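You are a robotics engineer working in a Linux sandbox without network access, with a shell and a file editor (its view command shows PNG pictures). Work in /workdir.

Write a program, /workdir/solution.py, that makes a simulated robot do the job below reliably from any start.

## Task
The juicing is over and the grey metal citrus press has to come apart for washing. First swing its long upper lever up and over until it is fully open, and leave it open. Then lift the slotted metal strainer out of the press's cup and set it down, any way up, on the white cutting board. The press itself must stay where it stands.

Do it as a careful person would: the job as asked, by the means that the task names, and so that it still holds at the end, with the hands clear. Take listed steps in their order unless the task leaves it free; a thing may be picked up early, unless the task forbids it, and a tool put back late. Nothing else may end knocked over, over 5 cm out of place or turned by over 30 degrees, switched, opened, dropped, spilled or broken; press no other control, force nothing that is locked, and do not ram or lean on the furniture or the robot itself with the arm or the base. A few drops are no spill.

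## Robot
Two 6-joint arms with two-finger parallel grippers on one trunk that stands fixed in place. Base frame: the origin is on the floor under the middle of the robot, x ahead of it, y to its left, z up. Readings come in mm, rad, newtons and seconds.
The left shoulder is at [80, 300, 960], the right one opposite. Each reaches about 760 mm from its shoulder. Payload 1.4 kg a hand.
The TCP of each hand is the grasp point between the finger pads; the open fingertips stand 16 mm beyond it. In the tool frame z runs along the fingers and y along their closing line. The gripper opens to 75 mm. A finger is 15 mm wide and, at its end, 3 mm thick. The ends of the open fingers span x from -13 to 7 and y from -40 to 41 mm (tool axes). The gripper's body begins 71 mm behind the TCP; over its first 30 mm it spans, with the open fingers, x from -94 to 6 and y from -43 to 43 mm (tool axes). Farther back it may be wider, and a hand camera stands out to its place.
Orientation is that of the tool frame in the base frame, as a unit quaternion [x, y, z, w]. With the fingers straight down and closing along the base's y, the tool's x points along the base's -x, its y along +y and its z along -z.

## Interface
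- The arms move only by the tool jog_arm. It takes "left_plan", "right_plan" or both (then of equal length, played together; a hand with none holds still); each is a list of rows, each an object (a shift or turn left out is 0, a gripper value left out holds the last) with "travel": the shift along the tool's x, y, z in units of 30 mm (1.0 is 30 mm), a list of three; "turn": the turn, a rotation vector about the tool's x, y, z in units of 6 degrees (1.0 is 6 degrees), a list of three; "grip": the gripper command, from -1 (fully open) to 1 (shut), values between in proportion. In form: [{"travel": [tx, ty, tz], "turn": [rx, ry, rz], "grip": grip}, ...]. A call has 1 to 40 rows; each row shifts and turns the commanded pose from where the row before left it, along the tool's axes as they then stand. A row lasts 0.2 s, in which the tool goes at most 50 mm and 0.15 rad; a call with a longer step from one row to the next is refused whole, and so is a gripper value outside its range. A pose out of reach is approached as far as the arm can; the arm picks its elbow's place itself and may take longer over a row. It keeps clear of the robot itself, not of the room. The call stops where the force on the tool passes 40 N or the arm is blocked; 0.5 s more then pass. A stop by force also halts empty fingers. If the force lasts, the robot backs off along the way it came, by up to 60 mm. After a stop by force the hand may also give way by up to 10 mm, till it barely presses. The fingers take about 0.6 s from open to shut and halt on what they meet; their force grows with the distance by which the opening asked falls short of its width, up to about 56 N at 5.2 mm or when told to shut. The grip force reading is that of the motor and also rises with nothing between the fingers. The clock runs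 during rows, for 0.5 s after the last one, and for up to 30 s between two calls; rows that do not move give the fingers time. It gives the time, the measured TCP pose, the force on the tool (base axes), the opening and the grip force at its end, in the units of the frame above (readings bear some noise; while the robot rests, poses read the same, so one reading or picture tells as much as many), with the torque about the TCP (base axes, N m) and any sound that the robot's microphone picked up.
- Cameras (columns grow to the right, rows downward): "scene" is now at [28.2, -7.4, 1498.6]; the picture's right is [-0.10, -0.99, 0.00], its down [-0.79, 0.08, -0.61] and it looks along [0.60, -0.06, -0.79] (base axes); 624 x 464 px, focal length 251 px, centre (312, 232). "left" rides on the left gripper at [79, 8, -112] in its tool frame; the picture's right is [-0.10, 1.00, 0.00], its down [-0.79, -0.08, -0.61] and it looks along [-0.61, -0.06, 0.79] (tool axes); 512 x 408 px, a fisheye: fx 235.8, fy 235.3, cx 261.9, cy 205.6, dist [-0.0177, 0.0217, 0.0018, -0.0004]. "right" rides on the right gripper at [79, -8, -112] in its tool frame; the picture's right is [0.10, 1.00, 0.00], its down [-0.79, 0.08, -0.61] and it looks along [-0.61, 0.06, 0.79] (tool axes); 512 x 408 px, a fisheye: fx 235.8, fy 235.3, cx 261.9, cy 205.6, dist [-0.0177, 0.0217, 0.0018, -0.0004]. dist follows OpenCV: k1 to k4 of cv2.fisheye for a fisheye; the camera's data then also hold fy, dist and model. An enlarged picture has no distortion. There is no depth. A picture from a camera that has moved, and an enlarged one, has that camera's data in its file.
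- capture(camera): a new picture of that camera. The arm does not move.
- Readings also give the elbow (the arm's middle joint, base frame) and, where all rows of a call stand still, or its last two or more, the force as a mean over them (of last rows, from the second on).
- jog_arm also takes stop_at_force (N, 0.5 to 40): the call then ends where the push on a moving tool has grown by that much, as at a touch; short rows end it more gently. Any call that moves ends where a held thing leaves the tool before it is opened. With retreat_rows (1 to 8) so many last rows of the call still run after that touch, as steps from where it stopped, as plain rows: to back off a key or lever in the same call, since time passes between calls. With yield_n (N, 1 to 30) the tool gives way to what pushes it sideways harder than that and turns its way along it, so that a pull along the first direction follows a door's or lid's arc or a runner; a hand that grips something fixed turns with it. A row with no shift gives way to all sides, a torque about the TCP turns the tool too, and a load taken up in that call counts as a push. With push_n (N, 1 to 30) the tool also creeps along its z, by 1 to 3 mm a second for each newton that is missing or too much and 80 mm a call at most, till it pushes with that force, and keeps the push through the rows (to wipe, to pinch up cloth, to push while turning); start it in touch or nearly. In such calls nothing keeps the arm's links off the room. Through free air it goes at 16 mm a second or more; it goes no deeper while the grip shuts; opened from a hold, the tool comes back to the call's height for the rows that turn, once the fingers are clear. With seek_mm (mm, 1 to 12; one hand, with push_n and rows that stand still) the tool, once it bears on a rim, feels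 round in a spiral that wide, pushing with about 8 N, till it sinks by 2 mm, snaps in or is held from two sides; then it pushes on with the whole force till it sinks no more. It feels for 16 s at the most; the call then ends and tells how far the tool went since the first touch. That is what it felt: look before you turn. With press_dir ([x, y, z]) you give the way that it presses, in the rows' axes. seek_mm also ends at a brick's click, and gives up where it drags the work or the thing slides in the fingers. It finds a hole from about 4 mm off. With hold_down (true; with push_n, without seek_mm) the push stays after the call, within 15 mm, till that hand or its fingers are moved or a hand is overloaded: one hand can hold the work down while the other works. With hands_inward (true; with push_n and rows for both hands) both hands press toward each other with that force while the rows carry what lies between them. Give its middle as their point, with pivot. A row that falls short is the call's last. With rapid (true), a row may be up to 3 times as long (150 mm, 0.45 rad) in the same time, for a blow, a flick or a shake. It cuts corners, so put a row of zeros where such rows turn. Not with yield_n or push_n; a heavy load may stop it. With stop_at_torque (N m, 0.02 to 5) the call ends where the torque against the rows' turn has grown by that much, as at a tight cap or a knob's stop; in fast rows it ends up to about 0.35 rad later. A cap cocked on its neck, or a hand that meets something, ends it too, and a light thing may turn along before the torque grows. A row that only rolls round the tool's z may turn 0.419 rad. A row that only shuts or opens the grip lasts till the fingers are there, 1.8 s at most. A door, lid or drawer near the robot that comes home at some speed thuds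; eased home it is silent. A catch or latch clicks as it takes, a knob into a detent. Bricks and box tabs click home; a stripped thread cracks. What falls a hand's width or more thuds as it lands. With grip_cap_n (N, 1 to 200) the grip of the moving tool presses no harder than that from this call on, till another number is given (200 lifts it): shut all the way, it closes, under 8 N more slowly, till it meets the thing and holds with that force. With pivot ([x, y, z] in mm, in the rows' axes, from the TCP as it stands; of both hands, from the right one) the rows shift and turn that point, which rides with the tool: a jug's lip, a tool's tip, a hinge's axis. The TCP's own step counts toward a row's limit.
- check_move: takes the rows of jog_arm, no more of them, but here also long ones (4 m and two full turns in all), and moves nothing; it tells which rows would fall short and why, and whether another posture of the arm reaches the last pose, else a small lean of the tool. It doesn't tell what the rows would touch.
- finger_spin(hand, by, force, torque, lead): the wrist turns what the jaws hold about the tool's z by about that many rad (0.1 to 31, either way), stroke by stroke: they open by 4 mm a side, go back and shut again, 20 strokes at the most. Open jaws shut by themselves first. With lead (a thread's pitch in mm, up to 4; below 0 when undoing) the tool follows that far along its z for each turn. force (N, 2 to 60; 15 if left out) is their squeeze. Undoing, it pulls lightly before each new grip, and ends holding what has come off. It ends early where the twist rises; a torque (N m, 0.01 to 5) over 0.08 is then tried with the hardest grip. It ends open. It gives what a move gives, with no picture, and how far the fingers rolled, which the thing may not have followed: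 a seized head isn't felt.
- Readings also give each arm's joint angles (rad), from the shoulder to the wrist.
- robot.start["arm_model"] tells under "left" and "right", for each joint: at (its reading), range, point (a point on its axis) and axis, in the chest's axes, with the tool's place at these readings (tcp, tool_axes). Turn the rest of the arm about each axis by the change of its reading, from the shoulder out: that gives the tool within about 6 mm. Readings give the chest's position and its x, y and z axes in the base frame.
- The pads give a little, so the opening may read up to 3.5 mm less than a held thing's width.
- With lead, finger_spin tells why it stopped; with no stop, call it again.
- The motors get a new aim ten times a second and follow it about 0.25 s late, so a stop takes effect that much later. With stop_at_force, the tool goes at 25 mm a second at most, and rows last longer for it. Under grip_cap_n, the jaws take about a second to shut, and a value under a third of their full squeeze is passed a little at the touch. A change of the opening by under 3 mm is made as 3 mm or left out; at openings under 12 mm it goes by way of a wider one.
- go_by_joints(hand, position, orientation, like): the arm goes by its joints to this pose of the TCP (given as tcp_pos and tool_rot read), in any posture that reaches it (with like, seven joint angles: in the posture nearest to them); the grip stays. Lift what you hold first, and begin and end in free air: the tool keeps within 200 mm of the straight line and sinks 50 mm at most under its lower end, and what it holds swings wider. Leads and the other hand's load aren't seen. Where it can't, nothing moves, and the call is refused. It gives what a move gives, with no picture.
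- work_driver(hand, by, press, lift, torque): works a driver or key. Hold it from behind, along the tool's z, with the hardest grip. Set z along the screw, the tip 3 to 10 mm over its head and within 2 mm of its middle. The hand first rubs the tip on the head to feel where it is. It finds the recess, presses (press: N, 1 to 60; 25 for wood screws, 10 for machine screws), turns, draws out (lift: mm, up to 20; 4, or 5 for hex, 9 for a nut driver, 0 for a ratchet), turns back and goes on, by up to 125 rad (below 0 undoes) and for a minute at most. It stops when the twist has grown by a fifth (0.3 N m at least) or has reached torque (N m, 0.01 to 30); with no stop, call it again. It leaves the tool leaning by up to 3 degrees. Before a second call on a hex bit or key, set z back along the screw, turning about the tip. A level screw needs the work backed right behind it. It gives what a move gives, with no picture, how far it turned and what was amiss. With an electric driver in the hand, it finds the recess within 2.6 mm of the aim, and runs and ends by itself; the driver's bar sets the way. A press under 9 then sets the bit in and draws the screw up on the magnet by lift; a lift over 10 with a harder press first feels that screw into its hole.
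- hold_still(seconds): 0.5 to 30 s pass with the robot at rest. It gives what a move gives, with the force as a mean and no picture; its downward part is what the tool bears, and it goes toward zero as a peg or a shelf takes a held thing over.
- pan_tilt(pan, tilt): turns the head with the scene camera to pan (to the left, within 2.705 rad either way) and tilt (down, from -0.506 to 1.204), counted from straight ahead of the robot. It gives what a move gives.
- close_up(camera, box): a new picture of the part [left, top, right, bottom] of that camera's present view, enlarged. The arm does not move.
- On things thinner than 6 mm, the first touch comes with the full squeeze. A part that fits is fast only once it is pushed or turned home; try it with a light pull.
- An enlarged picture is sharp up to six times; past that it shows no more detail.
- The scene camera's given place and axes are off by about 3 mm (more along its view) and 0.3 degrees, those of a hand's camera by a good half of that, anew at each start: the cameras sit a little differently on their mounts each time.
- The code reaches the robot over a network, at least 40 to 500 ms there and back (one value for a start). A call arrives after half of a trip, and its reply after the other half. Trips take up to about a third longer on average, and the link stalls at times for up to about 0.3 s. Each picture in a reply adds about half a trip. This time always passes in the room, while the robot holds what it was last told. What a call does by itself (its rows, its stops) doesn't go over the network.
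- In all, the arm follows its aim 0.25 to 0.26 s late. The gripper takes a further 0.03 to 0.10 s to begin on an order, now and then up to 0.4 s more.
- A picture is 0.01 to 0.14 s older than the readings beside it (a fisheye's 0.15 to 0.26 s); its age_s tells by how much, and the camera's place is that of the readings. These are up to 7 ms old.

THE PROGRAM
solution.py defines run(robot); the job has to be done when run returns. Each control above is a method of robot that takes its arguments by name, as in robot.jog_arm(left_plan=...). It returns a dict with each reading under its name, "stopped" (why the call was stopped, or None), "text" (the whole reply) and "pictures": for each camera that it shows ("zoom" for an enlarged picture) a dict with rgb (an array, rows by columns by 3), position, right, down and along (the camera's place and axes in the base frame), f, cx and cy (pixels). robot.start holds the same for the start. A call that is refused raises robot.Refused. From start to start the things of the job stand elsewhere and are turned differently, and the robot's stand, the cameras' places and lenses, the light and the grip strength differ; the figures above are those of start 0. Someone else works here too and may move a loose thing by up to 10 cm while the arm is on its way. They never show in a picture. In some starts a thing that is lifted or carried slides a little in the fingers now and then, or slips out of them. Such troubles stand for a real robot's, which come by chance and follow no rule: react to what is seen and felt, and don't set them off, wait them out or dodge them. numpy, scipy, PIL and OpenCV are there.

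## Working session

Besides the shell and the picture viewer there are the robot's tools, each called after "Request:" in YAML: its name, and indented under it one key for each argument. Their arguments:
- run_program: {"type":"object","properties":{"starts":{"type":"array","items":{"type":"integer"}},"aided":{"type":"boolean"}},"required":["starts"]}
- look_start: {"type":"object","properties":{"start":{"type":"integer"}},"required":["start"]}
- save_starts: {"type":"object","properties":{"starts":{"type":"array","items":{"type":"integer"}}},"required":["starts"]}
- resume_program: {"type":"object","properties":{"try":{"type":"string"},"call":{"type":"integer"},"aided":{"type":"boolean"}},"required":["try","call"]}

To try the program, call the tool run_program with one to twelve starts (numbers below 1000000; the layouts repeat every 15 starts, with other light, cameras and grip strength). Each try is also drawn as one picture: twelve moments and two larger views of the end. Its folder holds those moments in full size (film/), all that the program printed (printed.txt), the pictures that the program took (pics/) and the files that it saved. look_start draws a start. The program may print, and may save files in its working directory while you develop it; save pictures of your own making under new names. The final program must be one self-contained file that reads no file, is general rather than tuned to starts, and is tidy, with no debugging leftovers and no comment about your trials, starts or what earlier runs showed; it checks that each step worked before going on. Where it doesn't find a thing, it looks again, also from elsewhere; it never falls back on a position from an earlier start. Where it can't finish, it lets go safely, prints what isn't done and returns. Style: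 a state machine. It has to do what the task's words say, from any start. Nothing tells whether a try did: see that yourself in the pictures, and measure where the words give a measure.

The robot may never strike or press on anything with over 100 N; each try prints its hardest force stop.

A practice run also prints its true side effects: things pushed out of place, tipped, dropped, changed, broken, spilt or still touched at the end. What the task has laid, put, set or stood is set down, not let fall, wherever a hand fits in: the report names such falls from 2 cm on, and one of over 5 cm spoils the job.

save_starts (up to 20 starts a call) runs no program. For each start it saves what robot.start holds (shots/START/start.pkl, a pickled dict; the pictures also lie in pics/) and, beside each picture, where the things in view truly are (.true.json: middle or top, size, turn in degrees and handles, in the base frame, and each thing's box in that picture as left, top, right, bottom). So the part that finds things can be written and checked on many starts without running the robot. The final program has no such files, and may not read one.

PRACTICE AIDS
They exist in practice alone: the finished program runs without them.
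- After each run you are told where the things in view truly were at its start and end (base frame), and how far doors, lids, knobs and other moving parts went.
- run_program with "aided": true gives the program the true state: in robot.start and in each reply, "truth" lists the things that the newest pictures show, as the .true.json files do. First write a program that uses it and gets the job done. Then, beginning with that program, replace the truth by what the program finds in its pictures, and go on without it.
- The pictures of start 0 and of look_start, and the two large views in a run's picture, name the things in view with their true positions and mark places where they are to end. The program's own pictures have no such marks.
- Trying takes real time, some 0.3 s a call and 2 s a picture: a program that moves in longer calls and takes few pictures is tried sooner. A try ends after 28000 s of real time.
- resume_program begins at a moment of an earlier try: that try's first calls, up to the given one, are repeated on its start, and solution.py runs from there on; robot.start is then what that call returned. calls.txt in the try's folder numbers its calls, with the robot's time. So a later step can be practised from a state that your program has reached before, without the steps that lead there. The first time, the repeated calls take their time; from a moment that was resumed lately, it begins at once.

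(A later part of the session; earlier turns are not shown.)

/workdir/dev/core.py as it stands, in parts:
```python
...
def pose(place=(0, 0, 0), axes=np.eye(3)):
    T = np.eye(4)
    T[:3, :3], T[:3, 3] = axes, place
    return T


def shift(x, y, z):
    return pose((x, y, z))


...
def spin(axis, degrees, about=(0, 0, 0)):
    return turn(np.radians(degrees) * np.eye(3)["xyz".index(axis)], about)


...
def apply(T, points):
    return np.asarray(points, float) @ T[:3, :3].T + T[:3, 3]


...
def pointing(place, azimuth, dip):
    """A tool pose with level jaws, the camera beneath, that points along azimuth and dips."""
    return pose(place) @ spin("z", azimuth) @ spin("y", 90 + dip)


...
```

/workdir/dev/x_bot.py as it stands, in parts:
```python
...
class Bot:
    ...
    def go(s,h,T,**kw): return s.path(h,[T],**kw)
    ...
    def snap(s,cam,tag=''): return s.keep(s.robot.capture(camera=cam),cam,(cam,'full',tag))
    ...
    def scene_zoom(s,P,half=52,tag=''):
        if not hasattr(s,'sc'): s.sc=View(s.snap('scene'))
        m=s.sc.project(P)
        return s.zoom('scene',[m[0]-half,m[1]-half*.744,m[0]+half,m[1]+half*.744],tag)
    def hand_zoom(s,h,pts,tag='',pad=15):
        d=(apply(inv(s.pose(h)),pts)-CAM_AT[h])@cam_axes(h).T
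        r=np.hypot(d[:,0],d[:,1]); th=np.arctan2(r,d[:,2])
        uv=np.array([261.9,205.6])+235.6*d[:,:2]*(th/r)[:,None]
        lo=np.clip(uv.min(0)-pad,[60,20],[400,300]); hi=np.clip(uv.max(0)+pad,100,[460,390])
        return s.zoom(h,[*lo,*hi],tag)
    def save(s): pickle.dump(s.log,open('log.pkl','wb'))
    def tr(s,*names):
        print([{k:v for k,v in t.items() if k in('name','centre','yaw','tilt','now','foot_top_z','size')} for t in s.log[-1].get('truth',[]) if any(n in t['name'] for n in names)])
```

```bash
cd /workdir/dev; cat mfit.py m2.py mont.py rect.py tables.py; cat lib.py | head -150; ls ../runs/007_start1 ../runs/007_start1/film; cat ../runs/007_start1/printed.txt | cut -c1-330; cat ../runs/007_start1/calls.txt | cut -c1-150
```

```text
import sys,pickle,numpy as np,cv2,json
sys.path.insert(0,'/workdir/dev')
from lib import *
from scipy import ndimage, sparse
from scipy.sparse.linalg import spsolve
k=np.arange(260)+.5; zz=1-2*k/260; ph=np.pi*(1+5**.5)*k
BALL=np.c_[np.sqrt(1-zz**2)*np.cos(ph),zz,np.sqrt(1-zz**2)*np.sin(ph)]
t=np.linspace(0,2*np.pi,40,endpoint=False); c_,s_,o_=np.cos(t),np.sin(t),0*t
BALL=np.vstack([BALL[::2],np.c_[c_,s_,o_],np.c_[c_,o_,s_],np.c_[o_,c_,s_]])
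def lever_rot(deg): return rot([0,-np.radians(deg),0])
PIV=np.array([0,0,92.])
class Model:
    """tables: name -> (kind, moving offset or None, nodes)"""
    def __init__(s,tables):
        s.tables=tables; s.x=np.concatenate([np.array(v[2],float) for v in tables.values()]); s.parts=[]; n=0; s.span={}
        for name,(kind,mov,nodes) in tables.items():
            ids=list(range(n,n+len(nodes))); n+=len(nodes); s.span[name]=ids
            groups=[ids] if 'hull' in kind else [ids[i:i+2] for i in range(len(ids)-1)]
            for g in groups:
                for sides in ([(1,),(-1,)] if 'pair' in kind else [(1,-1)]):
                    node=np.concatenate([np.full(len(BALL),i) for i in g for _ in sides])
                    sg=np.concatenate([np.full(len(BALL),sd) for i in g for sd in sides])
                    s.parts.append((name,mov,node,sg,np.tile(BALL,(len(g)*len(sides),1))))
    def verts(s,part,deg):
        name,mov,node,sg,B=part; X=s.x[node]
        V=X[:,:3]*np.c_[np.ones_like(sg),sg,np.ones_like(sg)]+X[:,3:]*B
        Rm=np.eye(3)
        if mov is not None: Rm=lever_rot(deg-mov); V=(V-PIV)@Rm.T+PIV
        return V,Rm
    def outline(s,c,deg,step=4,hide=None,jac=False):
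        H,W=c['rgb'].shape[:2]; mask=np.zeros((H,W),np.uint8); out=[]
        for part in s.parts:
            V,Rm=s.verts(part,deg)
            if ((V-c['position'])@c['along']).min()<15: continue
            uv=project(c,V).astype(np.float32); h=cv2.convexHull(uv,returnPoints=False)[:,0]
            cv2.fillConvexPoly(mask,np.round((uv[h]-.5)*16).astype(np.int32),1,shift=4)
            h2=np.roll(h,-1); e=uv[h2]-uv[h]; ln=np.linalg.norm(e,axis=1)+1e-9; cs=np.r_[0,np.cumsum(ln)]
            d=np.arange(step/2,cs[-1],step); i=np.searchsorted(cs,d)-1; w=((d-cs[i])/ln[i])[:,None]
            n=np.c_[e[i,1],-e[i,0]]/ln[i,None]
            z0=(V[h[i]]-c['position'])@c['along']; z1=(V[h2[i]]-c['position'])@c['along']
            w=w*z0[:,None]/(w*z0[:,None]+(1-w)*z1[:,None])
            P=V[h[i]]*(1-w)+V[h2[i]]*w
            J=None
            if jac:
                J=np.zeros((len(P),3,s.x.size),np.float32); ar=np.arange(len(P))
                for hh,ww in((h[i],1-w[:,0]),(h2[i],w[:,0])):
                    nd,sg,B=part[2][hh],part[3][hh],part[4][hh]
                    for k in range(3):
                        J[ar,:,nd*6+k]+=(ww*(sg if k==1 else 1))[:,None]*Rm[:,k]
                        J[ar,:,nd*6+3+k]+=(ww*B[:,k])[:,None]*Rm[:,k]
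            out.append((P,n,J,np.full(len(P),part[1] is not None)))
        P=np.vstack([o[0] for o in out]); n=np.vstack([o[1] for o in out]); mv=np.concatenate([o[3] for o in out])
        uv=project(c,P); ok=(uv>3).all(1)&(uv<[W-3,H-3]).all(1)
        for dd in (1.5,4):
            q=np.clip((uv+n*dd).astype(int),0,[W-1,H-1]); ok&=mask[q[:,1],q[:,0]]==0
            if hide is not None: ok&=hide[q[:,1],q[:,0]]==0
        return P[ok],n[ok],(np.vstack([o[2] for o in out])[ok] if jac else None),mv[ok],mask
def edges(img,uv,n,rng):
    s=np.arange(-rng-1,rng+1.01,.5); t=np.c_[-n[:,1],n[:,0]]; prof=0
    for k in (-1.5,0,1.5):
        q=((uv+t*k-.5)[:,None]+n[:,None]*s[None,:,None]).astype(np.float32)
        prof=prof+cv2.remap(img,q[...,0],q[...,1],cv2.INTER_LINEAR,borderMode=cv2.BORDER_REPLICATE)/3
    g=(prof[:,4:]-prof[:,:-4]); s=s[2:-2]
    sc=g*np.exp(-.5*(s/rng)**2); i=np.clip(sc.argmax(1),1,len(s)-2); ar=np.arange(len(i))
    a,b,c=g[ar,i-1],g[ar,i],g[ar,i+1]
    return s[i]+.5*np.clip(.5*(a-c)/np.minimum(a-2*b+c,-1e-6),-1,1),b
def prep(c):
    g=c['rgb'].astype(np.float32)@np.array([.55,.35,.1],np.float32)
    return cv2.GaussianBlur(np.sqrt(g/np.percentile(g,80)),(0,0),.8)
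def dproj(c,P,n):
    d=P-c['position']; z=d@c['along']; x=d@c['right']/z; y=d@c['down']/z
    return c['f']/z[:,None]*(n[:,:1]*(c['right']-x[:,None]*c['along'])+n[:,1:]*(c['down']-y[:,None]*c['along']))
def moved(c,d,ctr):
    """the model moves by d about ctr: the camera moves the other way"""
    R=rot(d[3:]).T; c=dict(c); c['position']=R@(c['position']-ctr-d[:3])+ctr
    for k in('right','down','along'): c[k]=R@c[k]
    return c
def draw(M,c,deg,rng=4):
    im=cv2.resize(c['rgb'],None,fx=2,fy=2,interpolation=cv2.INTER_CUBIC); P,n,*_=M.outline(c,deg)
    uv=project(c,P); o,st=edges(prep(c),uv,n,rng)
    for p,oo,ss in zip(uv,o,st): cv2.circle(im,tuple(int(v) for v in p*2),2,(0,255,0) if abs(oo)<1.2 and ss>.03 else (255,0,0),-1)
    return im
T0=dict(
cup=('hull',None,[(4,31,12,3,3,3),(26,5,22,26,28,13),(28,5,45,30,32,10),(30,5,78,36,37,2),(0,39,78,3,3,3)]),
cheek=('pair hull',None,[(0,42,92,8.5,2.5,8.5),(22,41,78,4,2,4),(3,37,55,3,2,3)]),
roller=('hull',None,[(0,38,92,7,2,7)]),
leg=('pair',None,[(7,33,4,7,3,4),(8,33,14,7,3,4)]),
handle=('chain',None,[(58,1,49,4,3,20),(71,1,46,4,3,12),(88,1,40,5,3.5,7),(105,3,34,5,4,5),(130,6,31,5,5,5),(155,6,31,5,5,5),(172,5,32,4,4,4)]),
arch=('pair',None,[(177,2,32,6,6,6),(179,14,28,6,6,6),(181,26,19,6,6,6),(182,33,11,6,6,6)]),
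toe=('pair hull',None,[(182,38,6.5,8,9,6.5)]),
tab=('chain',None,[(62,4.5,81,1.3,1,1.3),(70,4.5,81,1.3,1,1.3),(75.5,4.5,77,1.3,1,1.3),(77,4.5,69,1.3,1,1.3)]),
lever=('chain',0,[(20,3,84,10,2,10),(38,3,101,9,2,9),(52,3,112,9,2,9),(63,3,115,9,2,9),(76,3,109,8.5,2,8.5),(90,3,96,7,2.5,7),(105,4,85,5.5,3,5.5),(125,6,79,5,4,5),(150,8,75,4.5,4,4.5),(170,7,73,4,4,4),(182,4,72.5,3.5,3,3.5)]),
plate=('hull',143,[(-3,35,102,3,3,3),(-3,3,138,3,31,28)]),
)
def bundle(M,views,x0,sched,prior=3.,fixscale=True):
    ctr=np.array([70,0,50.]); N=M.x.size
    for rng,free in sched:
        nv=len(views); Hh=np.zeros((N+7*nv,)*2); g=np.zeros(N+7*nv); stats=[]
        for vi,v in enumerate(views):
            c=v['c']; v.setdefault('img',prep(c)); P,n,JM,mv,_=M.outline(c,v['deg'],jac=free)
            o,st=edges(v['img'],project(c,P),n,rng); G=dproj(c,P,n)
            w=np.clip(st/.1,0,1)**2/(1+(o/(rng/4))**2)**2/(rng/4)**2
            dl=np.cross([0,-np.pi/180,0],P-PIV)*mv[:,None]
            J=np.c_[G,np.cross(P-ctr,G),(G*dl).sum(1)*v.get('freedeg',0)]; idx=np.arange(N+7*vi,N+7*vi+7)
            if free: J=np.c_[np.einsum('ni,nij->nj',G,JM),J]; idx=np.r_[np.arange(N),idx]
            Hh[np.ix_(idx,idx)]+=J.T@(J*w[:,None]); g[idx]+=J.T@(w*o); stats.append(np.mean((abs(o)<1.2)&(st>.03)))
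            i7=np.arange(N+7*vi,N+7*vi+7); Hh[i7,i7]+=np.r_[[1/9]*3,[1/.03**2]*3,1]
            if v.get('stiff'):
                i2=i7[3:5]; Hh[i2,i2]+=1/.001**2
        pw=np.full(N,1/prior**2)*20
        for name,nd,cols in (('roller',0,(0,2)),('cheek',0,(0,2)),('toe',0,(0,2,5))):
            for cc in cols: pw[M.span[name][nd]*6+cc]=1e5
        Hh[np.arange(N),np.arange(N)]+=pw+10; g[:N]+=pw*(x0-M.x).ravel()
        d=np.linalg.solve(Hh,g)
        if free:
            M.x=M.x+d[:N].reshape(-1,6); M.x[:,3:]=np.maximum(M.x[:,3:],.5); M.x[:,1]=np.maximum(M.x[:,1],0)
        for vi,v in enumerate(views):
            v['c']=moved(v['c'],d[N+7*vi:N+7*vi+6],ctr); v['deg']+=d[N+7*vi+6]
        print(rng,free,np.round(np.mean(stats),3),np.round(stats,2))
def local(c,O,yaw):
    yaw=np.radians(yaw); u=-np.array([np.cos(yaw),np.sin(yaw),0]); F=np.c_[u,np.cross(UP,u),UP]
    return dict(c,position=(c['position']-O)@F,right=c['right']@F,down=c['down']@F,along=c['along']@F)
def prep(c,k=None):
    k=KCH if k is None else k
    f=np.sqrt(c['rgb'].astype(np.float32)+4); f/=np.percentile(f.reshape(-1,3),75,axis=0).astype(np.float32)
    return cv2.GaussianBlur(f@np.array([.5+k,.5,-k],np.float32),(0,0),.8)
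KCH=1.0
def coarse(M,c,deg,ctr,sig,rng=np.random.default_rng(0)):
    img=prep(c); P,n,*_=M.outline(c,deg,step=8); uv=project(c,P)
    Js=[]
    for e in np.eye(2):
        G=dproj(c,P,np.tile(e,(len(P),1))); Js.append(np.c_[G,np.cross(P-ctr,G)])
    mean=np.zeros(6); C=np.diag(np.array(sig)**2.)
    for s,N in ((8,5000),(6,2000),(4,1500),(3,1000),(2,1000)):
        b=cv2.GaussianBlur(img,(0,0),s); gx=cv2.Sobel(b,cv2.CV_32F,1,0)*s/8; gy=cv2.Sobel(b,cv2.CV_32F,0,1)*s/8
        D=rng.multivariate_normal(mean,C,N); X=(uv[:,0]+D@Js[0].T-.5).astype(np.float32); Y=(uv[:,1]+D@Js[1].T-.5).astype(np.float32)
        g=cv2.remap(gx,X,Y,cv2.INTER_LINEAR)*n[:,0]+cv2.remap(gy,X,Y,cv2.INTER_LINEAR)*n[:,1]
        sc=np.tanh(g/.08).mean(1)-.004*((D/sig)**2).sum(1); best=D[np.argsort(-sc)[:N//40]]
        mean=best[:10].mean(0); C=np.cov(best.T)*1.5
    return moved(c,mean,ctr)
KCH=.5
def dmaps(img):
    gx=cv2.Sobel(img,cv2.CV_32F,1,0)/8; gy=cv2.Sobel(img,cv2.CV_32F,0,1)/8
    e=cv2.Canny((gx*4000).astype(np.int16),(gy*4000).astype(np.int16),.012*4000,.022*4000,L2gradient=True)>0
    ang=np.arctan2(gy,gx); out=[]
    for k in range(16):
        m=e&(np.cos(ang-k*np.pi/8)>np.cos(.33))
        out.append(cv2.distanceTransform((~m).astype(np.uint8),cv2.DIST_L2,3))
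    return np.array(out)
def coarse(M,c,deg,ctr,sig,rng=np.random.default_rng(0),DM=None):
    if DM is None: DM=dmaps(prep(c))
    sig=np.array(sig,float); H,W=DM.shape[1:]
    P,n,*_=M.outline(c,deg,step=9); uv=project(c,P); Js=[]
    for e in np.eye(2):
        G=dproj(c,P,np.tile(e,(len(P),1))); Js.append(np.c_[G,np.cross(P-ctr,G)])
    ch=np.round(np.arctan2(n[:,1],n[:,0])/(np.pi/8)).astype(int)%16
    A=(Js[0].T@Js[0]+Js[1].T@Js[1])/len(P)
    D=rng.normal(size=(6000,6))*sig*1.3
    for s in (14,10,7,5,3.5,2.5,2):
        X=np.clip(uv[:,0]+D@Js[0].T,0,W-1).astype(int); Y=np.clip(uv[:,1]+D@Js[1].T,0,H-1).astype(int)
        sc=np.maximum(np.maximum(1-DM[ch,Y,X]/s,.5*(1-DM[(ch+8)%16,Y,X]/s)),0).mean(1)-.004*((D/sig)**2).sum(1)
        best=D[np.argsort(-sc)[:40]]
        C=np.linalg.inv(A*6/(.7*s)**2+np.diag(4/sig**2))
        D=np.vstack([best,np.repeat(best,40,0)+rng.multivariate_normal(np.zeros(6),C,1600)])
    return moved(c,best[0],ctr)
def edges(img,uv,n,rng):
    s=np.arange(-rng-1,rng+1.01,.5); t=np.c_[-n[:,1],n[:,0]]; prof=0
    for k in (-1.5,0,1.5):
        q=((uv+t*k-.5)[:,None]+n[:,None]*s[None,:,None]).astype(np.float32)
        prof=prof+cv2.remap(img,q[...,0],q[...,1],cv2.INTER_LINEAR,borderMode=cv2.BORDER_REPLICATE)/3
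    g=(prof[:,4:]-prof[:,:-4]); s=s[2:-2]; g=np.maximum(g,-.5*g)
    sc=g*np.exp(-(s/rng)**2); i=np.clip(sc.argmax(1),1,len(s)-2); ar=np.arange(len(i))
    a,b,c=g[ar,i-1],g[ar,i],g[ar,i+1]
    return s[i]+.5*np.clip(.5*(a-c)/np.minimum(a-2*b+c,-1e-6),-1,1),b
import mfit
from mfit import *
from mont import mont
np.set_printoptions(suppress=True,precision=1,linewidth=220)
x,views=pickle.load(open('/workdir/dev/m1.pkl','rb'))
M=Model(T0); M.x=x
T={n:(v[0],v[1],M.x[M.span[n]].tolist()) for n,v in T0.items()}
T['cup']=('hull',None,[(4.7,32,10,2.4,4,3),(28,18,20,20,17,12),(30,2,26,24,20,14),(34,17,48,22,22,10),(36,2,48,23,20,10),(37,19,79,25,24,2),(40,2,79,25,25,2),(0.4,39.3,78,2.6,3.4,3)])
T['roller']=('hull',None,[(0,38,92,7,2,7),(5,36,94,5,2,5)])
T['plate']=('hull',163,[(-5,35,100,3,3,3),(-5,3,124,3,31,28)])
M=Model(T)
for v in views: v.pop('img')
O=np.array([550,112,910.])
def add(run,sel,deg,O,yaw):
    for l in pickle.load(open(f'/workdir/runs/{run}/log.pkl','rb')):
        if l['tag'][1]=='zoom' and sel(l['tag']):
            c=local(l['pic'],O,yaw); sc=l['tag'][0]=='scene'
            ctr=np.array([70,0,50.]) if sc else tcp_of(l['tag'][0],c)[0]
            views.append(dict(c=coarse(M,c,deg,ctr,[5,5,5]+([.004,.004,.02] if sc else [.04]*3)),deg=deg,stiff=sc))
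add('005_start1',lambda t:t[0]!='scene',143,O,64)
add('003_start1',lambda t:t[2] in('open','out'),143,O,64)
import json
for f in ('001','005','014','016'):
    c={k:(np.array(v) if isinstance(v,list) else v) for k,v in json.load(open(f'/workdir/runs/002_start1/pics/{f}_zoom.json')).items()}
    c['rgb']=cv2.imread(f'/workdir/runs/002_start1/pics/{f}_zoom.png')[...,::-1].copy(); c=local(c,O,63); sc=f=='001'
    ctr=np.array([70,0,50.]) if sc else tcp_of('left' if f=='005' else 'right',c)[0]
    views.append(dict(c=coarse(M,c,0,ctr,[5,5,5]+([.004,.004,.02] if sc else [.04]*3)),deg=0,stiff=sc))
M=Model(T); x0=M.x.copy()
bundle(M,views,x0,[(6,0)]*4+[(8,1)]*8+[(6,1)]*12+[(4,1)]*10+[(3,1)]*4)
for n,ids in M.span.items(): print(n); print(M.x[ids])
pickle.dump(({n:(v[0],v[1],M.x[M.span[n]].tolist()) for n,v in T.items()},views),open('/workdir/dev/m2.pkl','wb'))
mont([draw(M,views[i]['c'],views[i]['deg']) for i in (17,19,20,21,22,24,26,28,29)],'/workdir/pics/a.png',3,(520,520))
import sys,pickle
from PIL import Image, ImageDraw
def mont(ims,out,cols=3,cell=None,labels=None):
    ims=[Image.fromarray(i) if not isinstance(i,Image.Image) else i for i in ims]
    w=cell[0] if cell else max(i.width for i in ims); h=cell[1] if cell else max(i.height for i in ims)
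    W=Image.new('RGB',(w*cols,h*((len(ims)+cols-1)//cols)))
    for k,im in enumerate(ims):
        if cell:
            s=min(w/im.width,h/im.height); im=im.resize((int(im.width*s),int(im.height*s)),Image.LANCZOS)
        W.paste(im,((k%cols)*w,(k//cols)*h))
        ImageDraw.Draw(W).text(((k%cols)*w+3,(k//cols)*h+3),str(labels[k] if labels else k),fill=(255,0,0))
    W.save(out)
if __name__=='__main__':
    L=pickle.load(open(sys.argv[1]+'/log.pkl','rb'))
    idx=eval(sys.argv[2]) if len(sys.argv)>2 else range(len(L))
    cols=int(sys.argv[3]) if len(sys.argv)>3 else 4
    cw=int(sys.argv[4]) if len(sys.argv)>4 else 1600//cols
    mont([L[i]['pic']['rgb'] for i in idx],'/workdir/pics/a.png',cols,(cw,int(cw*.78)),[f"{i} {L[i]['tag']}" for i in idx])
import sys,pickle,numpy as np,cv2
sys.path.insert(0,'/workdir/dev')
from lib import *
def rect(c,axes,fixed,r0,r1,s=6,gamma=0.7):
    g0=np.arange(r0[0],r0[1],1/s); g1=np.arange(r1[1],r1[0],-1/s)
    G0,G1=np.meshgrid(g0,g1); P=np.zeros(G0.shape+(3,)); P[...,axes[0]]=G0; P[...,axes[1]]=G1
    P[...,3-sum(axes)]=fixed(G0,G1) if callable(fixed) else fixed
    uv=project(c,P).astype(np.float32)
    im=cv2.remap(c['rgb'],uv[...,0]-.5,uv[...,1]-.5,cv2.INTER_CUBIC)
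    im=(255*(im/255)**gamma).astype(np.uint8); ov=im.copy()
    for v in range(int(np.ceil(r0[0]/10))*10,r0[1],10):
        x=int((v-r0[0])*s); cv2.line(ov,(x,0),(x,im.shape[0]),(0,255,255),1); cv2.putText(im,str(v),(x+1,12),0,.4,(255,0,0))
    for v in range(int(np.ceil(r1[0]/10))*10,r1[1],10):
        y=int((r1[1]-v)*s); cv2.line(ov,(0,y),(im.shape[1],y),(0,255,255),1); cv2.putText(im,str(v),(1,y-1),0,.4,(255,0,0))
    return cv2.addWeighted(im,.75,ov,.25,0)
import pickle,sys,numpy as np
def fmt(nodes,ind=8):
    rows=['('+', '.join(f'{v+0:.1f}'.replace('-0.0','0.0').rstrip('0').rstrip('.') for v in n)+')' for n in nodes]
    out=[];line=''
    for r in rows:
        if len(line)+len(r)+ind>97: out.append(line.rstrip()); line=''
        line+=r+', '
    out.append(line.rstrip(', '))
    return ('\n'+' '*ind).join(out)
if __name__=='__main__':
    T=pickle.load(open(sys.argv[1],'rb'))[0]
    for n,v in T.items(): print(f'{n.upper()} = [\n    '+fmt(v[2],4)+']')
import pickle, json
import numpy as np, cv2
from scipy.spatial.transform import Rotation as Rot
UP=np.array([0,0,1.])
def unit(v):
    v=np.asarray(v,float); return v/np.linalg.norm(v)
def rot(v): return Rot.from_rotvec(v).as_matrix()
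def rotvec(R): return Rot.from_matrix(R).as_rotvec()
def frame(z,yhint):
    z=unit(z); y=np.array(yhint,float); y=unit(y-z*(y@z))
    return np.c_[np.cross(y,z),y,z]
def project(c,P):
    d=np.array(P)-c['position']
    return np.stack([c['cx']+c['f']*(d@c['right'])/(d@c['along']),c['cy']+c['f']*(d@c['down'])/(d@c['along'])],-1)
class ArmModel:
    def __init__(s, m, chest):
        s.idx=[0,1,3,4,5,6]
        s.at=np.array(m['at'])[s.idx]; s.rng=np.array(m['range'])[s.idx]
        s.pt=np.array(m['point'])[s.idx]+chest; ax=np.array(m['axis'])[s.idx]
        s.ax=ax/np.linalg.norm(ax,axis=1,keepdims=True)
        s.tcp=np.array(m['tcp'])+chest
        s.R0=Rot.from_matrix(np.array(m['tool_axes']).T).as_matrix()
    def fk(s,q,full=False):
        R=np.eye(3); t=np.zeros(3); pts=[]; axs=[]
        for k in range(6):
            pts.append(R@s.pt[k]+t); axs.append(R@s.ax[k])
            Rk=cv2.Rodrigues(s.ax[k]*(q[k]-s.at[k]))[0]
            t=t+R@(s.pt[k]-Rk@s.pt[k]); R=R@Rk
        if full: return R@s.tcp+t, R@s.R0, np.array(pts), np.array(axs)
        return R@s.tcp+t, R@s.R0
    def ik(s,p,R,q0=None,margin=0.0):
        q=np.array(s.at if q0 is None else q0,float)
        for it in range(60):
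            pp,RR,pts,axs=s.fk(q,True)
            e=np.r_[p-pp,200*rotvec(R@RR.T)]
            if np.linalg.norm(e)<0.05: break
            J=np.r_[np.cross(axs,pp-pts).T,200*axs.T]
            dq=np.linalg.solve(J.T@J+100*np.eye(6),J.T@e)
            dq*=min(1,0.3/np.abs(dq).max())
            q=np.clip(q+dq,s.rng[:,0]+margin,s.rng[:,1]-margin)
        return q,np.linalg.norm(e)
class Bot:
    def __init__(s,robot):
        s.robot=robot; s.r=robot.start; s.log=[]
        s.cmd={h:s.pose(h) for h in ('left','right')}
        s.model={h:ArmModel(s.r['arm_model'][h],np.array(s.r['chest position'])) for h in s.cmd} if 'arm_model' in s.r else None
    def pose(s,h):
        return np.array(s.r[h+'_tcp_pos']), Rot.from_quat(s.r[h+'_tool_rot']).as_matrix()
    def path(s,h,wps,gap=None,step=30,astep=0.12,still=0,**kw):
        p0,R0=s.cmd[h]; rows=[]
        for p1,R1 in wps:
            p1=np.array(p1,float); rv=rotvec(R0.T@R1)
            n=int(max(1,np.ceil(np.linalg.norm(p1-p0)/step),np.ceil(np.linalg.norm(rv)/astep)))
            R=R0
            for k in range(n):
                rows.append(dict(travel=list(R.T@(p1-p0)/n/30),turn=list(np.degrees(rv/n)/6)))
                R=R@rot(rv/n)
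            p0,R0=p1,R1
        rows+= [dict(travel=[0,0,0]) for _ in range(still)]
        if gap is not None:
            if not rows: rows=[{}]
            rows[0]['grip']=float(np.clip(1-2*gap/75,-1,1))
        bad=False
        for i in range(0,len(rows),40):
            s.r=s.robot.jog_arm(**{h+'_plan':rows[i:i+40]},**kw)
            if s.r['stopped'] or 'out of reach' in s.r['text']:
                bad=True; print([l for l in s.r['text'].split('\n') if 'reach' in l or 'stop' in l]); break
        pm,Rm=s.pose(h)
        print('%.1f'%s.r['time'],h,pm,'err',np.round(pm-p0,1),np.round(np.degrees(rotvec(Rm@R0.T)),1),s.r['stopped'],'F',s.r[h+'_wrist_force'],'gap',s.r[h+'_finger_gap'],s.r[h+'_gripper_force'],[l for l in s.r['text'].split('\n') if 'sound' in l or 'heard' in l])
        s.cmd[h]=(pm,Rm) if bad else (p0,R0)
        return not bad
    def go(s,h,p,R,**kw): return s.path(h,[(p,R)],**kw)
    def keep(s,r,name,tag):
        d={k:v for k,v in {**s.r,**r}.items() if k not in('pictures','text')}
        d['pic']=r['pictures'][name]; d['tag']=tag; s.log.append(d); return d['pic']
    def snap(s,cam,tag=''):
        return s.keep(s.robot.capture(camera=cam),cam,(cam,'full',tag))
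    def zoom(s,cam,box,tag=''):
        return s.keep(s.robot.close_up(camera=cam,box=[int(v) for v in box]),'zoom',(cam,'zoom',tag))
    def scene_zoom(s,P,half=52,tag=''):
        if not hasattr(s,'sc'): s.sc=s.robot.start['pictures'].get('scene') or s.snap('scene')
        m=project(s.sc,P)
        return s.zoom('scene',[m[0]-half,m[1]-half*.744,m[0]+half,m[1]+half*.744],tag)
    def save(s): pickle.dump(s.log,open('log.pkl','wb'))
def truth(r,name):
    return [t for t in r['truth'] if t['name']==name][0]
CAM_AT={'left':np.array([79,8,-112.]),'right':np.array([79,-8,-112.])}
def cam_axes(h):
    s=1 if h=='left' else -1
    return np.array([[-0.10*s,1,0],[-0.79,-0.08*s,-0.61],[-0.61,-0.06*s,0.79]])
def fisheye_box(h,p,R,pts,pad=8):
    d=((np.asarray(pts)-p)@R-CAM_AT[h])@cam_axes(h).T
    r=np.hypot(d[:,0],d[:,1]); th=np.arctan2(r,d[:,2])
    uv=np.array([261.9,205.6])+235.6*d[:,:2]*(th/r)[:,None]
    lo=np.clip(uv.min(0)-pad,0,[500,400]); hi=np.clip(uv.max(0)+pad,10,[511,407])
    return [*lo,*hi]
def zd(az,el):
    az,el=np.radians([az,el]); return np.array([np.cos(az)*np.cos(el),np.sin(az)*np.cos(el),-np.sin(el)])
def aim(az,el,roll=0):
    z=zd(az,el); return frame(z,np.cross(UP,z))@rot([0,0,np.radians(roll)])

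def tcp_of(h,c):
    U,_,Vt=np.linalg.svd(np.c_[c['right'],c['down'],c['along']]@cam_axes(h)); R=U@Vt
    return c['position']-R@CAM_AT[h],R
../runs/007_start1:
calls.txt
film
film.png
log.pkl
pics
printed.txt
solution.py

../runs/007_start1/film:
00_28s.png
01_31s.png
02_31s.png
03_37s.png
04_43s.png
05_43s.png
06_49s.png
07_49s.png
08_55s.png
09_61s.png
10_61s.png
11_64s.png
scene [546.4 111.6 912.2] -116.1860059349492 0.6845213640660635
34.0 right [ 349.4 -199.3 1122.2] err [-0.6  0.7  2.2] [-0.1  0.1  0.2] None F [3.1, -0.5, 3.9] gap 75.0 0.1 []
36.6 right [ 480.5  -24.  1024.6] err [-1.  -3.4 -0.6] [-0.5  0.3 -0.6] None F [-2.6, -1.6, 1.5] gap 75.0 0.2 []
 look 70 [515.3  51.4 990.5] [0.2 0.7 1.1] 0.57 tip at [140.9   0.5 102.6]
38.7 right [ 499.    17.3 1005.8] err [-1.7 -2.3 -1.3] [-0.3 -0.2  0.2] None F [-3.9, -1.8, -0.8] gap 75.0 0.0 []
 look 25 [516.3  50.7 989.7] [ 0.2 -0.   0. ] 0.59 tip at [95.4 -1.8 84.8]
40.6 right [ 509.1   33.7 1001.8] err [-0.6 -1.2  1.9] [ 0.1 -0.2  0.3] None F [1.1, -0.6, 1.8] gap 75.0 0.1 []
 look 8 [518.9  53.7 989.9] [ 0.   0.  -0.2] 0.58 tip at [80.  -0.6 80.8]
42.5 right [510.7  40.1 993.5] err [-3.5 -3.2  0.3] [-0.1  0.3  0.1] None F [-4.7, -2.4, 0.5] gap 75.0 0.2 []
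 look 0 [518.1  53.4 988.5] [0.1 0.2 0. ] 0.58 tip at [72.9 -1.  73.7]
44.0 right [514.   42.  994.8] err [-2.2 -3.   1.3] [-0.   0.  -0.2] None F [-3.9, -2.2, 0.1] gap 75.0 0.0 []
 look 0 [518.4  53.  988.6] [ 0.  -0.   0.1] 0.62 tip at [69.5  0.7 75. ]
45.5 right [514.   41.8 994. ] err [-1.3 -2.6  1.5] [-0.  -0.3 -0.4] None F [-2.4, -1.1, 0.3] gap 75.0 0.0 []
 look 0 [518.3  53.1 988.4] [-0.  -0.1  0. ] 0.61 tip at [69.7  0.9 74.4]
47.0 right [513.7  42.  994.1] err [-0.5 -2.1  2. ] [-0.  -0.4 -0.5] None F [-3.2, -2.0, 0.0] gap 75.0 0.0 []
 look 0 [518.1  52.7 988.5] [ 0.  0. -0.] 0.61 tip at [69.3  0.5 74.4]
49.0 right [514.4  41.4 994.2] err [ 0.2 -2.7  2.1] [ 0.1 -0.4 -0.6] None F [-2.5, -1.9, 0.7] gap 27.9 33.7 []
 look near [512.2  53.2 988.9] [ 1.1 -0.5 -2.7] 0.66 tip at [67.2  6.7 74.1]
['stopped in row 3 (right hand): the held thing left the tool; the commanded pose is now the measured one']
51.0 right [513.9  41.  994.1] err [-0.3 -3.1  2. ] [ 0.2 -0.3 -0.4] stopped in row 3 (right hand): the held thing left the tool; the commanded pose is now the measured one F [-0.4, 0.4, 0.2] gap 11.7 57.0 []
 look shut [514.6  52.6 988.4] [-0.1 -0.2  0.8] 0.64 tip at [68.5  4.  74.4]
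[{'name': 'citrus press lever', 'centre': [567.0, 148.0, 1040.0], 'now': -0.0}, {'name': 'slotted strainer', 'centre': [528.0, 76.0, 965.0], 'size': [69.0, 89.0, 85.0], 'yaw': 64.0, 'tilt': 4, 'foot_top_z': [920.0, 1010.0]}, {'name': 'citrus press', 'centre': [508.0, 34.0, 960.0], 'size': [198.0, 97.0, 100.0], 'yaw': 63.0, 'tilt
52.9 right [513.5  40.  995.8] err [-0.4 -0.7 -8.3] [-0.4  0.4 -0.1] None F [-1.5, -1.1, -1.6] gap 11.7 57.3 []
 look up [515.3  51.7 989.9] [-0.8 -0.3  1.3] 0.62 tip at [69.1  3.1 74.5]
[{'name': 'citrus press lever', 'centre': [567.0, 148.0, 1040.0], 'now': -0.0}, {'name': 'slotted strainer', 'centre': [527.0, 75.0, 966.0], 'size': [69.0, 89.0, 85.0], 'yaw': 63.0, 'tilt': 4, 'foot_top_z': [920.0, 1012.0]}, {'name': 'citrus press', 'centre': [508.0, 34.0, 960.0], 'size': [198.0, 97.0, 100.0], 'yaw': 63.0, 'tilt
54.9 right [ 512.5   39.  1007.2] err [ -1.1  -0.2 -16.9] [-1.   1.4 -0.2] None F [-0.2, 0.1, -3.1] gap 11.4 56.9 []
 look up [515.2  52.  989.6] [-0.2 -0.3  0.9] 0.56 tip at [70.4  2.7 86. ]
[{'name': 'citrus press lever', 'centre': [567.0, 148.0, 1040.0], 'now': -0.0}, {'name': 'slotted strainer', 'centre': [526.0, 74.0, 976.0], 'size': [69.0, 89.0, 85.0], 'yaw': 64.0, 'tilt': 6, 'foot_top_z': [929.0, 1023.0]}, {'name': 'citrus press', 'centre': [508.0, 34.0, 960.0], 'size': [198.0, 97.0, 100.0], 'yaw': 63.0, 'tilt
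56.9 right [ 511.7   37.1 1027.5] err [ -0.5   1.1 -16.5] [-1.2  1.8 -0.2] None F [0.4, -0.1, -3.2] gap 11.4 57.2 []
 look up [516.8  52.5 989. ] [-0.3  0.2  0.9] 0.51 tip at [ 73.4   1.2 107. ]
[{'name': 'citrus press lever', 'centre': [567.0, 148.0, 1040.0], 'now': -0.0}, {'name': 'slotted strainer', 'centre': [524.0, 73.0, 996.0], 'size': [69.0, 89.0, 85.0], 'yaw': 64.0, 'tilt': 7, 'foot_top_z': [948.0, 1043.0]}, {'name': 'citrus press', 'centre': [508.0, 34.0, 960.0], 'size': [198.0, 97.0, 100.0], 'yaw': 63.0, 'tilt
59.0 right [ 509.6   32.6 1048.8] err [ -0.4   1.6 -15.1] [-1.1  1.8 -0.4] None F [-6.1, -1.3, -4.7] gap 11.4 57.6 []
 look up [516.3  51.2 990.8] [0.8 0.  0.8] 0.45 tip at [ 75.7   0.6 126.6]
[{'name': 'citrus press lever', 'centre': [567.0, 148.0, 1040.0], 'now': -0.0}, {'name': 'slotted strainer', 'centre': [521.0, 68.0, 1017.0], 'size': [69.0, 89.0, 85.0], 'yaw': 64.0, 'tilt': 8, 'foot_top_z': [969.0, 1065.0]}, {'name': 'citrus press', 'centre': [508.0, 34.0, 960.0], 'size': [198.0, 97.0, 100.0], 'yaw': 63.0, 'til
61.2 right [ 506.5   28.1 1073. ] err [ -0.8   3.2 -15.7] [-1.1  1.8 -0.4] None F [-0.7, 0.2, -2.8] gap 11.4 56.7 []
 look up [515.7  51.5 988.7] [ 0.8 -0.5  1.2] 0.58 tip at [ 79.8   0.4 153.1]
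[{'name': 'citrus press lever', 'centre': [567.0, 148.0, 1040.0], 'now': -0.0}, {'name': 'slotted strainer', 'centre': [518.0, 64.0, 1041.0], 'size': [69.0, 89.0, 85.0], 'yaw': 64.0, 'tilt': 9, 'foot_top_z': [993.0, 1089.0]}, {'name': 'citrus press', 'centre': [508.0, 34.0, 960.0], 'size': [198.0, 97.0, 100.0], 'yaw': 63.0, 'til
63.7 right [ 494.6    1.6 1099.6] err [ 1.3  3.8 -8.4] [-0.6  1.  -0.3] None F [3.3, 2.4, 1.0] gap 11.4 57.2 []
 look up [515.5  51.4 988.8] [ 0.8 -0.5  1.3] 0.56 tip at [107.5   1.5 180.9]
[{'name': 'citrus press lever', 'centre': [567.0, 148.0, 1040.0], 'now': -0.0}, {'name': 'slotted strainer', 'centre': [507.0, 38.0, 1069.0], 'size': [69.0, 89.0, 85.0], 'yaw': 64.0, 'tilt': 8, 'foot_top_z': [1021.0, 1117.0]}, {'name': 'citrus press', 'centre': [508.0, 34.0, 960.0], 'size': [198.0, 97.0, 100.0], 'yaw': 63.0, 'ti
1 2.6 s jog_arm
2 6.2 s jog_arm
3 7.4 s jog_arm
4 7.5 s close_up
5 7.6 s capture
6 8.9 s jog_arm
7 9.0 s close_up
8 9.2 s capture
9 10.6 s jog_arm
10 10.7 s close_up
11 10.8 s capture
12 11.9 s jog_arm
13 13.5 s jog_arm
14 13.6 s close_up
15 15.9 s jog_arm
16 16.0 s close_up
17 18.2 s jog_arm
18 18.3 s close_up
19 20.6 s jog_arm
20 20.7 s close_up
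21 22.5 s jog_arm
22 22.6 s close_up
23 23.9 s jog_arm
24 24.1 s close_up
25 25.2 s jog_arm
26 25.3 s close_up
27 25.4 s capture
28 26.7 s jog_arm
29 28.3 s jog_arm
30 28.4 s close_up
31 30.8 s jog_arm
32 30.9 s capture
33 31.1 s close_up
34 34.0 s jog_arm
35 36.6 s jog_arm
36 36.7 s close_up
37 38.7 s jog_arm
38 38.8 s close_up
39 40.6 s jog_arm
40 40.7 s close_up
41 42.5 s jog_arm
42 42.6 s close_up
43 44.0 s jog_arm
44 44.1 s close_up
45 45.5 s jog_arm
46 45.6 s close_up
47 47.0 s jog_arm
48 47.1 s close_up
49 49.0 s jog_arm
50 49.0 s close_up
51 51.0 s jog_arm
52 51.1 s close_up
53 51.6 s close_up
54 52.9 s jog_arm
55 53.0 s close_up
56 53.4 s close_up
57 54.9 s jog_arm
58 55.0 s close_up
59 55.5 s close_up
60 56.9 s jog_arm
61 57.0 s close_up
62 57.5 s close_up
63 59.0 s jog_arm
64 59.1 s close_up
65 59.6 s close_up
66 61.2 s jog_arm
67 61.3 s close_up
68 61.8 s close_up
69 63.7 s jog_arm
70 63.8 s close_up
71 64.3 s close_up
```

```bash
cd /workdir/dev; python -c "
import pickle
L=pickle.load(open('../runs/007_start1/log.pkl','rb'))
for i,l in enumerate(L): print(i,l['tag'],l['pic']['rgb'].shape,round(l['pic']['f']))
print(L[-1]['truth'])
"; python mont.py ../runs/007_start1 "[-6,-5,-4,-3,-2,-1]" 3 560
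```

```text
0 ('scene', 'full', '') (464, 624, 3) 249
1 ('scene', 'zoom', 'open') (464, 624, 3) 1111
2 ('right', 'zoom', '70') (512, 512, 3) 636
3 ('right', 'zoom', '25') (512, 512, 3) 585
4 ('right', 'zoom', '8') (512, 512, 3) 535
5 ('right', 'zoom', '0') (512, 512, 3) 558
6 ('right', 'zoom', '0') (512, 512, 3) 543
7 ('right', 'zoom', '0') (512, 512, 3) 543
8 ('right', 'zoom', '0') (512, 512, 3) 543
9 ('right', 'zoom', 'near') (512, 512, 3) 543
10 ('right', 'zoom', 'shut') (512, 512, 3) 539
11 ('scene', 'zoom', 'shut') (464, 624, 3) 1483
12 ('right', 'zoom', 'up') (512, 512, 3) 528
13 ('scene', 'zoom', 'up') (464, 624, 3) 1286
14 ('right', 'zoom', 'up') (512, 512, 3) 479
15 ('scene', 'zoom', 'up') (464, 624, 3) 1286
16 ('right', 'zoom', 'up') (512, 512, 3) 425
17 ('scene', 'zoom', 'up') (464, 624, 3) 1286
18 ('right', 'zoom', 'up') (512, 512, 3) 467
19 ('scene', 'zoom', 'up') (464, 624, 3) 1286
20 ('right', 'zoom', 'up') (512, 512, 3) 523
21 ('scene', 'zoom', 'up') (464, 624, 3) 1286
22 ('right', 'zoom', 'up') (512, 512, 3) 599
23 ('scene', 'zoom', 'up') (464, 624, 3) 1286
[{'name': 'citrus press lever', 'centre': [567.0, 148.0, 1040.0], 'handles': [[600.0, 212.0, 1107.0]], 'moves': 'turns', 'axis': [0.89, -0.46, 0.0], 'pivot': [550.0, 115.0, 1002.0], 'now': -0.0, 'shut_open': [143.0, 0.0]}, {'name': 'slotted strainer', 'centre': [507.0, 38.0, 1069.0], 'size': [69.0, 89.0, 85.0], 'yaw': 64.0, 'tilt': 8, 'foot_top_z': [1021.0, 1117.0], 'handles': [[498.0, 14.0, 1098.0]]}, {'name': 'board', 'top': [474.0, -292.0, 921.0], 'size': [350.0, 234.0], 'yaw': -95.0}, {'name': 'citrus press', 'centre': [508.0, 34.0, 960.0], 'size': [198.0, 97.0, 100.0], 'yaw': 63.0, 'tilt': 0, 'foot_top_z': [910.0, 1010.0], 'handles': [[492.0, 2.0, 938.0]]}, {'name': 'seasoning sachet', 'centre':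 [424.0, 270.0, 915.0], 'size': [109.0, 147.0, 11.0], 'yaw': -140.0, 'tilt': 0, 'foot_top_z': [910.0, 921.0]}, {'name': 'lemon', 'centre': [541.0, -207.0, 949.0], 'size': [84.0, 58.0, 57.0], 'yaw': -65.0, 'tilt': 0, 'foot_top_z': [921.0, 978.0]}, {'name': 'lemon half', 'centre': [422.0, -198.0, 930.0], 'corners': [[398.0, -209.0, 925.0], [429.0, -228.0, 925.0], [445.0, -186.0, 925.0], [423.0, -164.0, 927.0]], 'top_z': 946.0}, {'name': 'tablespoon', 'centre': [524.0, 265.0, 972.0], 'size': [190.0, 41.0, 38.0], 'yaw': -11.0, 'tilt': 13, 'foot_top_z': [932.0, 1012.0]}, {'name': 'avocado chunk', 'centre': [534.0, 310.0, 936.0], 'corners': [[517.0, 306.0, 937.0], [547.0, 296.0, 932.0], [550.0, 315.0, 927.0], [529.0, 328.0, 937.0]], 'top_z': 955.0}, {'name': 'tomato piece', 'centre': [558.0, 353.0, 959.0], 'corners': [[550.0, 351.0, 961.0], [557.0, 344.0, 959.0], [566.0, 348.0, 959.0], [563.0, 359.0, 958.0]], 'top_z': 965.0}, {'name': 'tomato piece', 'centre': [564.0, 336.0, 961.0], 'corners': [[558.0, 339.0, 959.0], [561.0, 329.0, 958.0], [571.0, 332.0, 961.0], [571.0, 342.0, 964.0]], 'top_z': 966.0}, {'name': 'avocado chunk', 'centre': [531.0, 275.0, 932.0], 'corners': [[517.0, 279.0, 940.0], [536.0, 257.0, 927.0], [546.0, 273.0, 936.0], [529.0, 290.0, 928.0]], 'top_z': 945.0}, {'name': 'tomato piece', 'centre': [541.0, 266.0, 944.0], 'corners': [[536.0, 265.0, 945.0], [543.0, 259.0, 946.0], [546.0, 268.0, 944.0], [542.0, 274.0, 946.0]], 'top_z': 949.0}, {'name': 'tomato piece', 'centre': [562.0, 292.0, 955.0], 'corners': [[556.0, 296.0, 956.0], [554.0, 286.0, 953.0], [567.0, 286.0, 953.0], [570.0, 294.0, 959.0]], 'top_z': 960.0}, {'name': 'tomato piece', 'centre': [559.0, 273.0, 953.0], 'corners': [[551.0, 265.0, 954.0], [556.0, 264.0, 950.0], [568.0, 277.0, 954.0], [564.0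, 280.0, 955.0]], 'top_z': 959.0}, {'name': 'dark blue dishcloth', 'centre': [454.0, 487.0, 919.0], 'corners': [[318.0, 490.0, 913.0], [424.0, 356.0, 918.0], [598.0, 481.0, 914.0], [482.0, 625.0, 916.0]], 'top_z': 938.0, 'own_corners': [[598.0, 481.0, 914.0], [482.0, 625.0, 916.0], [318.0, 490.0, 913.0], [424.0, 356.0, 918.0]], 'lies_open': 0.82}]
```

View /workdir/pics/a.png

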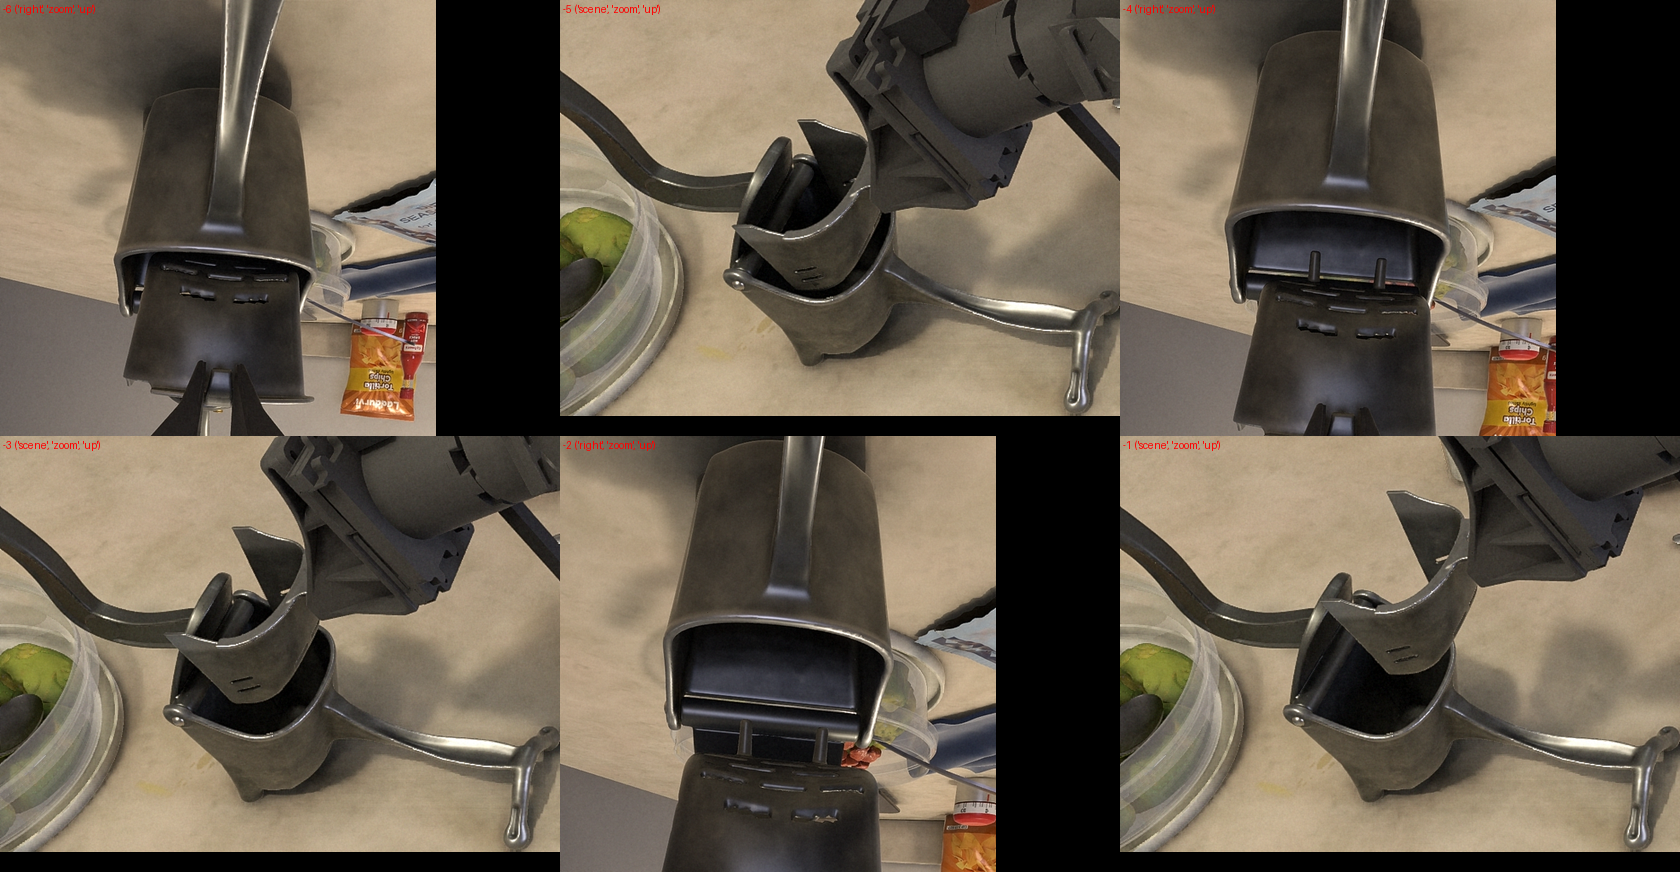

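```bash
cd /workdir/dev; cat > e6.py <<'E'
def run(robot):
    b=Bot(robot); h='right'
    def views(tag,left=True):
        C=apply(b.pose(h),[25,0,35])
        b.scene_zoom(C,52,tag)
        if left: b.hand_zoom('left',C+np.array([[i,j,k] for i in(-45,45) for j in(-45,45) for k in (-45,45)]),tag,pad=0)
        b.tr('strainer')
    b.go(h,pointing((420,-130,1130),45,27),still=1)
    b.hand_zoom(h,apply(b.pose(h),[[0,55,0],[0,-55,0],[-20,55,70],[-20,-55,70],[90,40,30],[90,-40,30],[-10,0,-10]]),'held')
    b.snap(h,'held')
    C=apply(b.pose(h),[25,0,35])
    for az,dip in ((-45,30),(-45,55),(-80,35),(-105,45)):
        b.go('left',pointing(C+[0,0,45],az,dip)@shift(0,0,-120),still=1); views('L%d_%d'%(az,dip))
    b.go('left',pointing(C+[0,0,45],-60,45)@shift(0,0,-130),still=1)
    for az,dip,roll in ((45,5,0),(45,5,45),(45,5,90),(45,5,-45),(45,5,-90),(75,0,-90),(75,0,90),(75,-15,0),(45,45,0)):
        T=pointing(C,az,dip)@spin('z',roll)@shift(-25,0,-35)
        b.go(h,T,still=1); views('R%d_%d_%d'%(az,dip,roll))
    b.go('left',pointing((330,300,1130),0,40))
    b.go(h,pointing((420,-130,1130),45,27),still=1)
    b.save()
E
cat core.py x_bot.py e6.py > ../solution.py
```

```text
(no output)
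```

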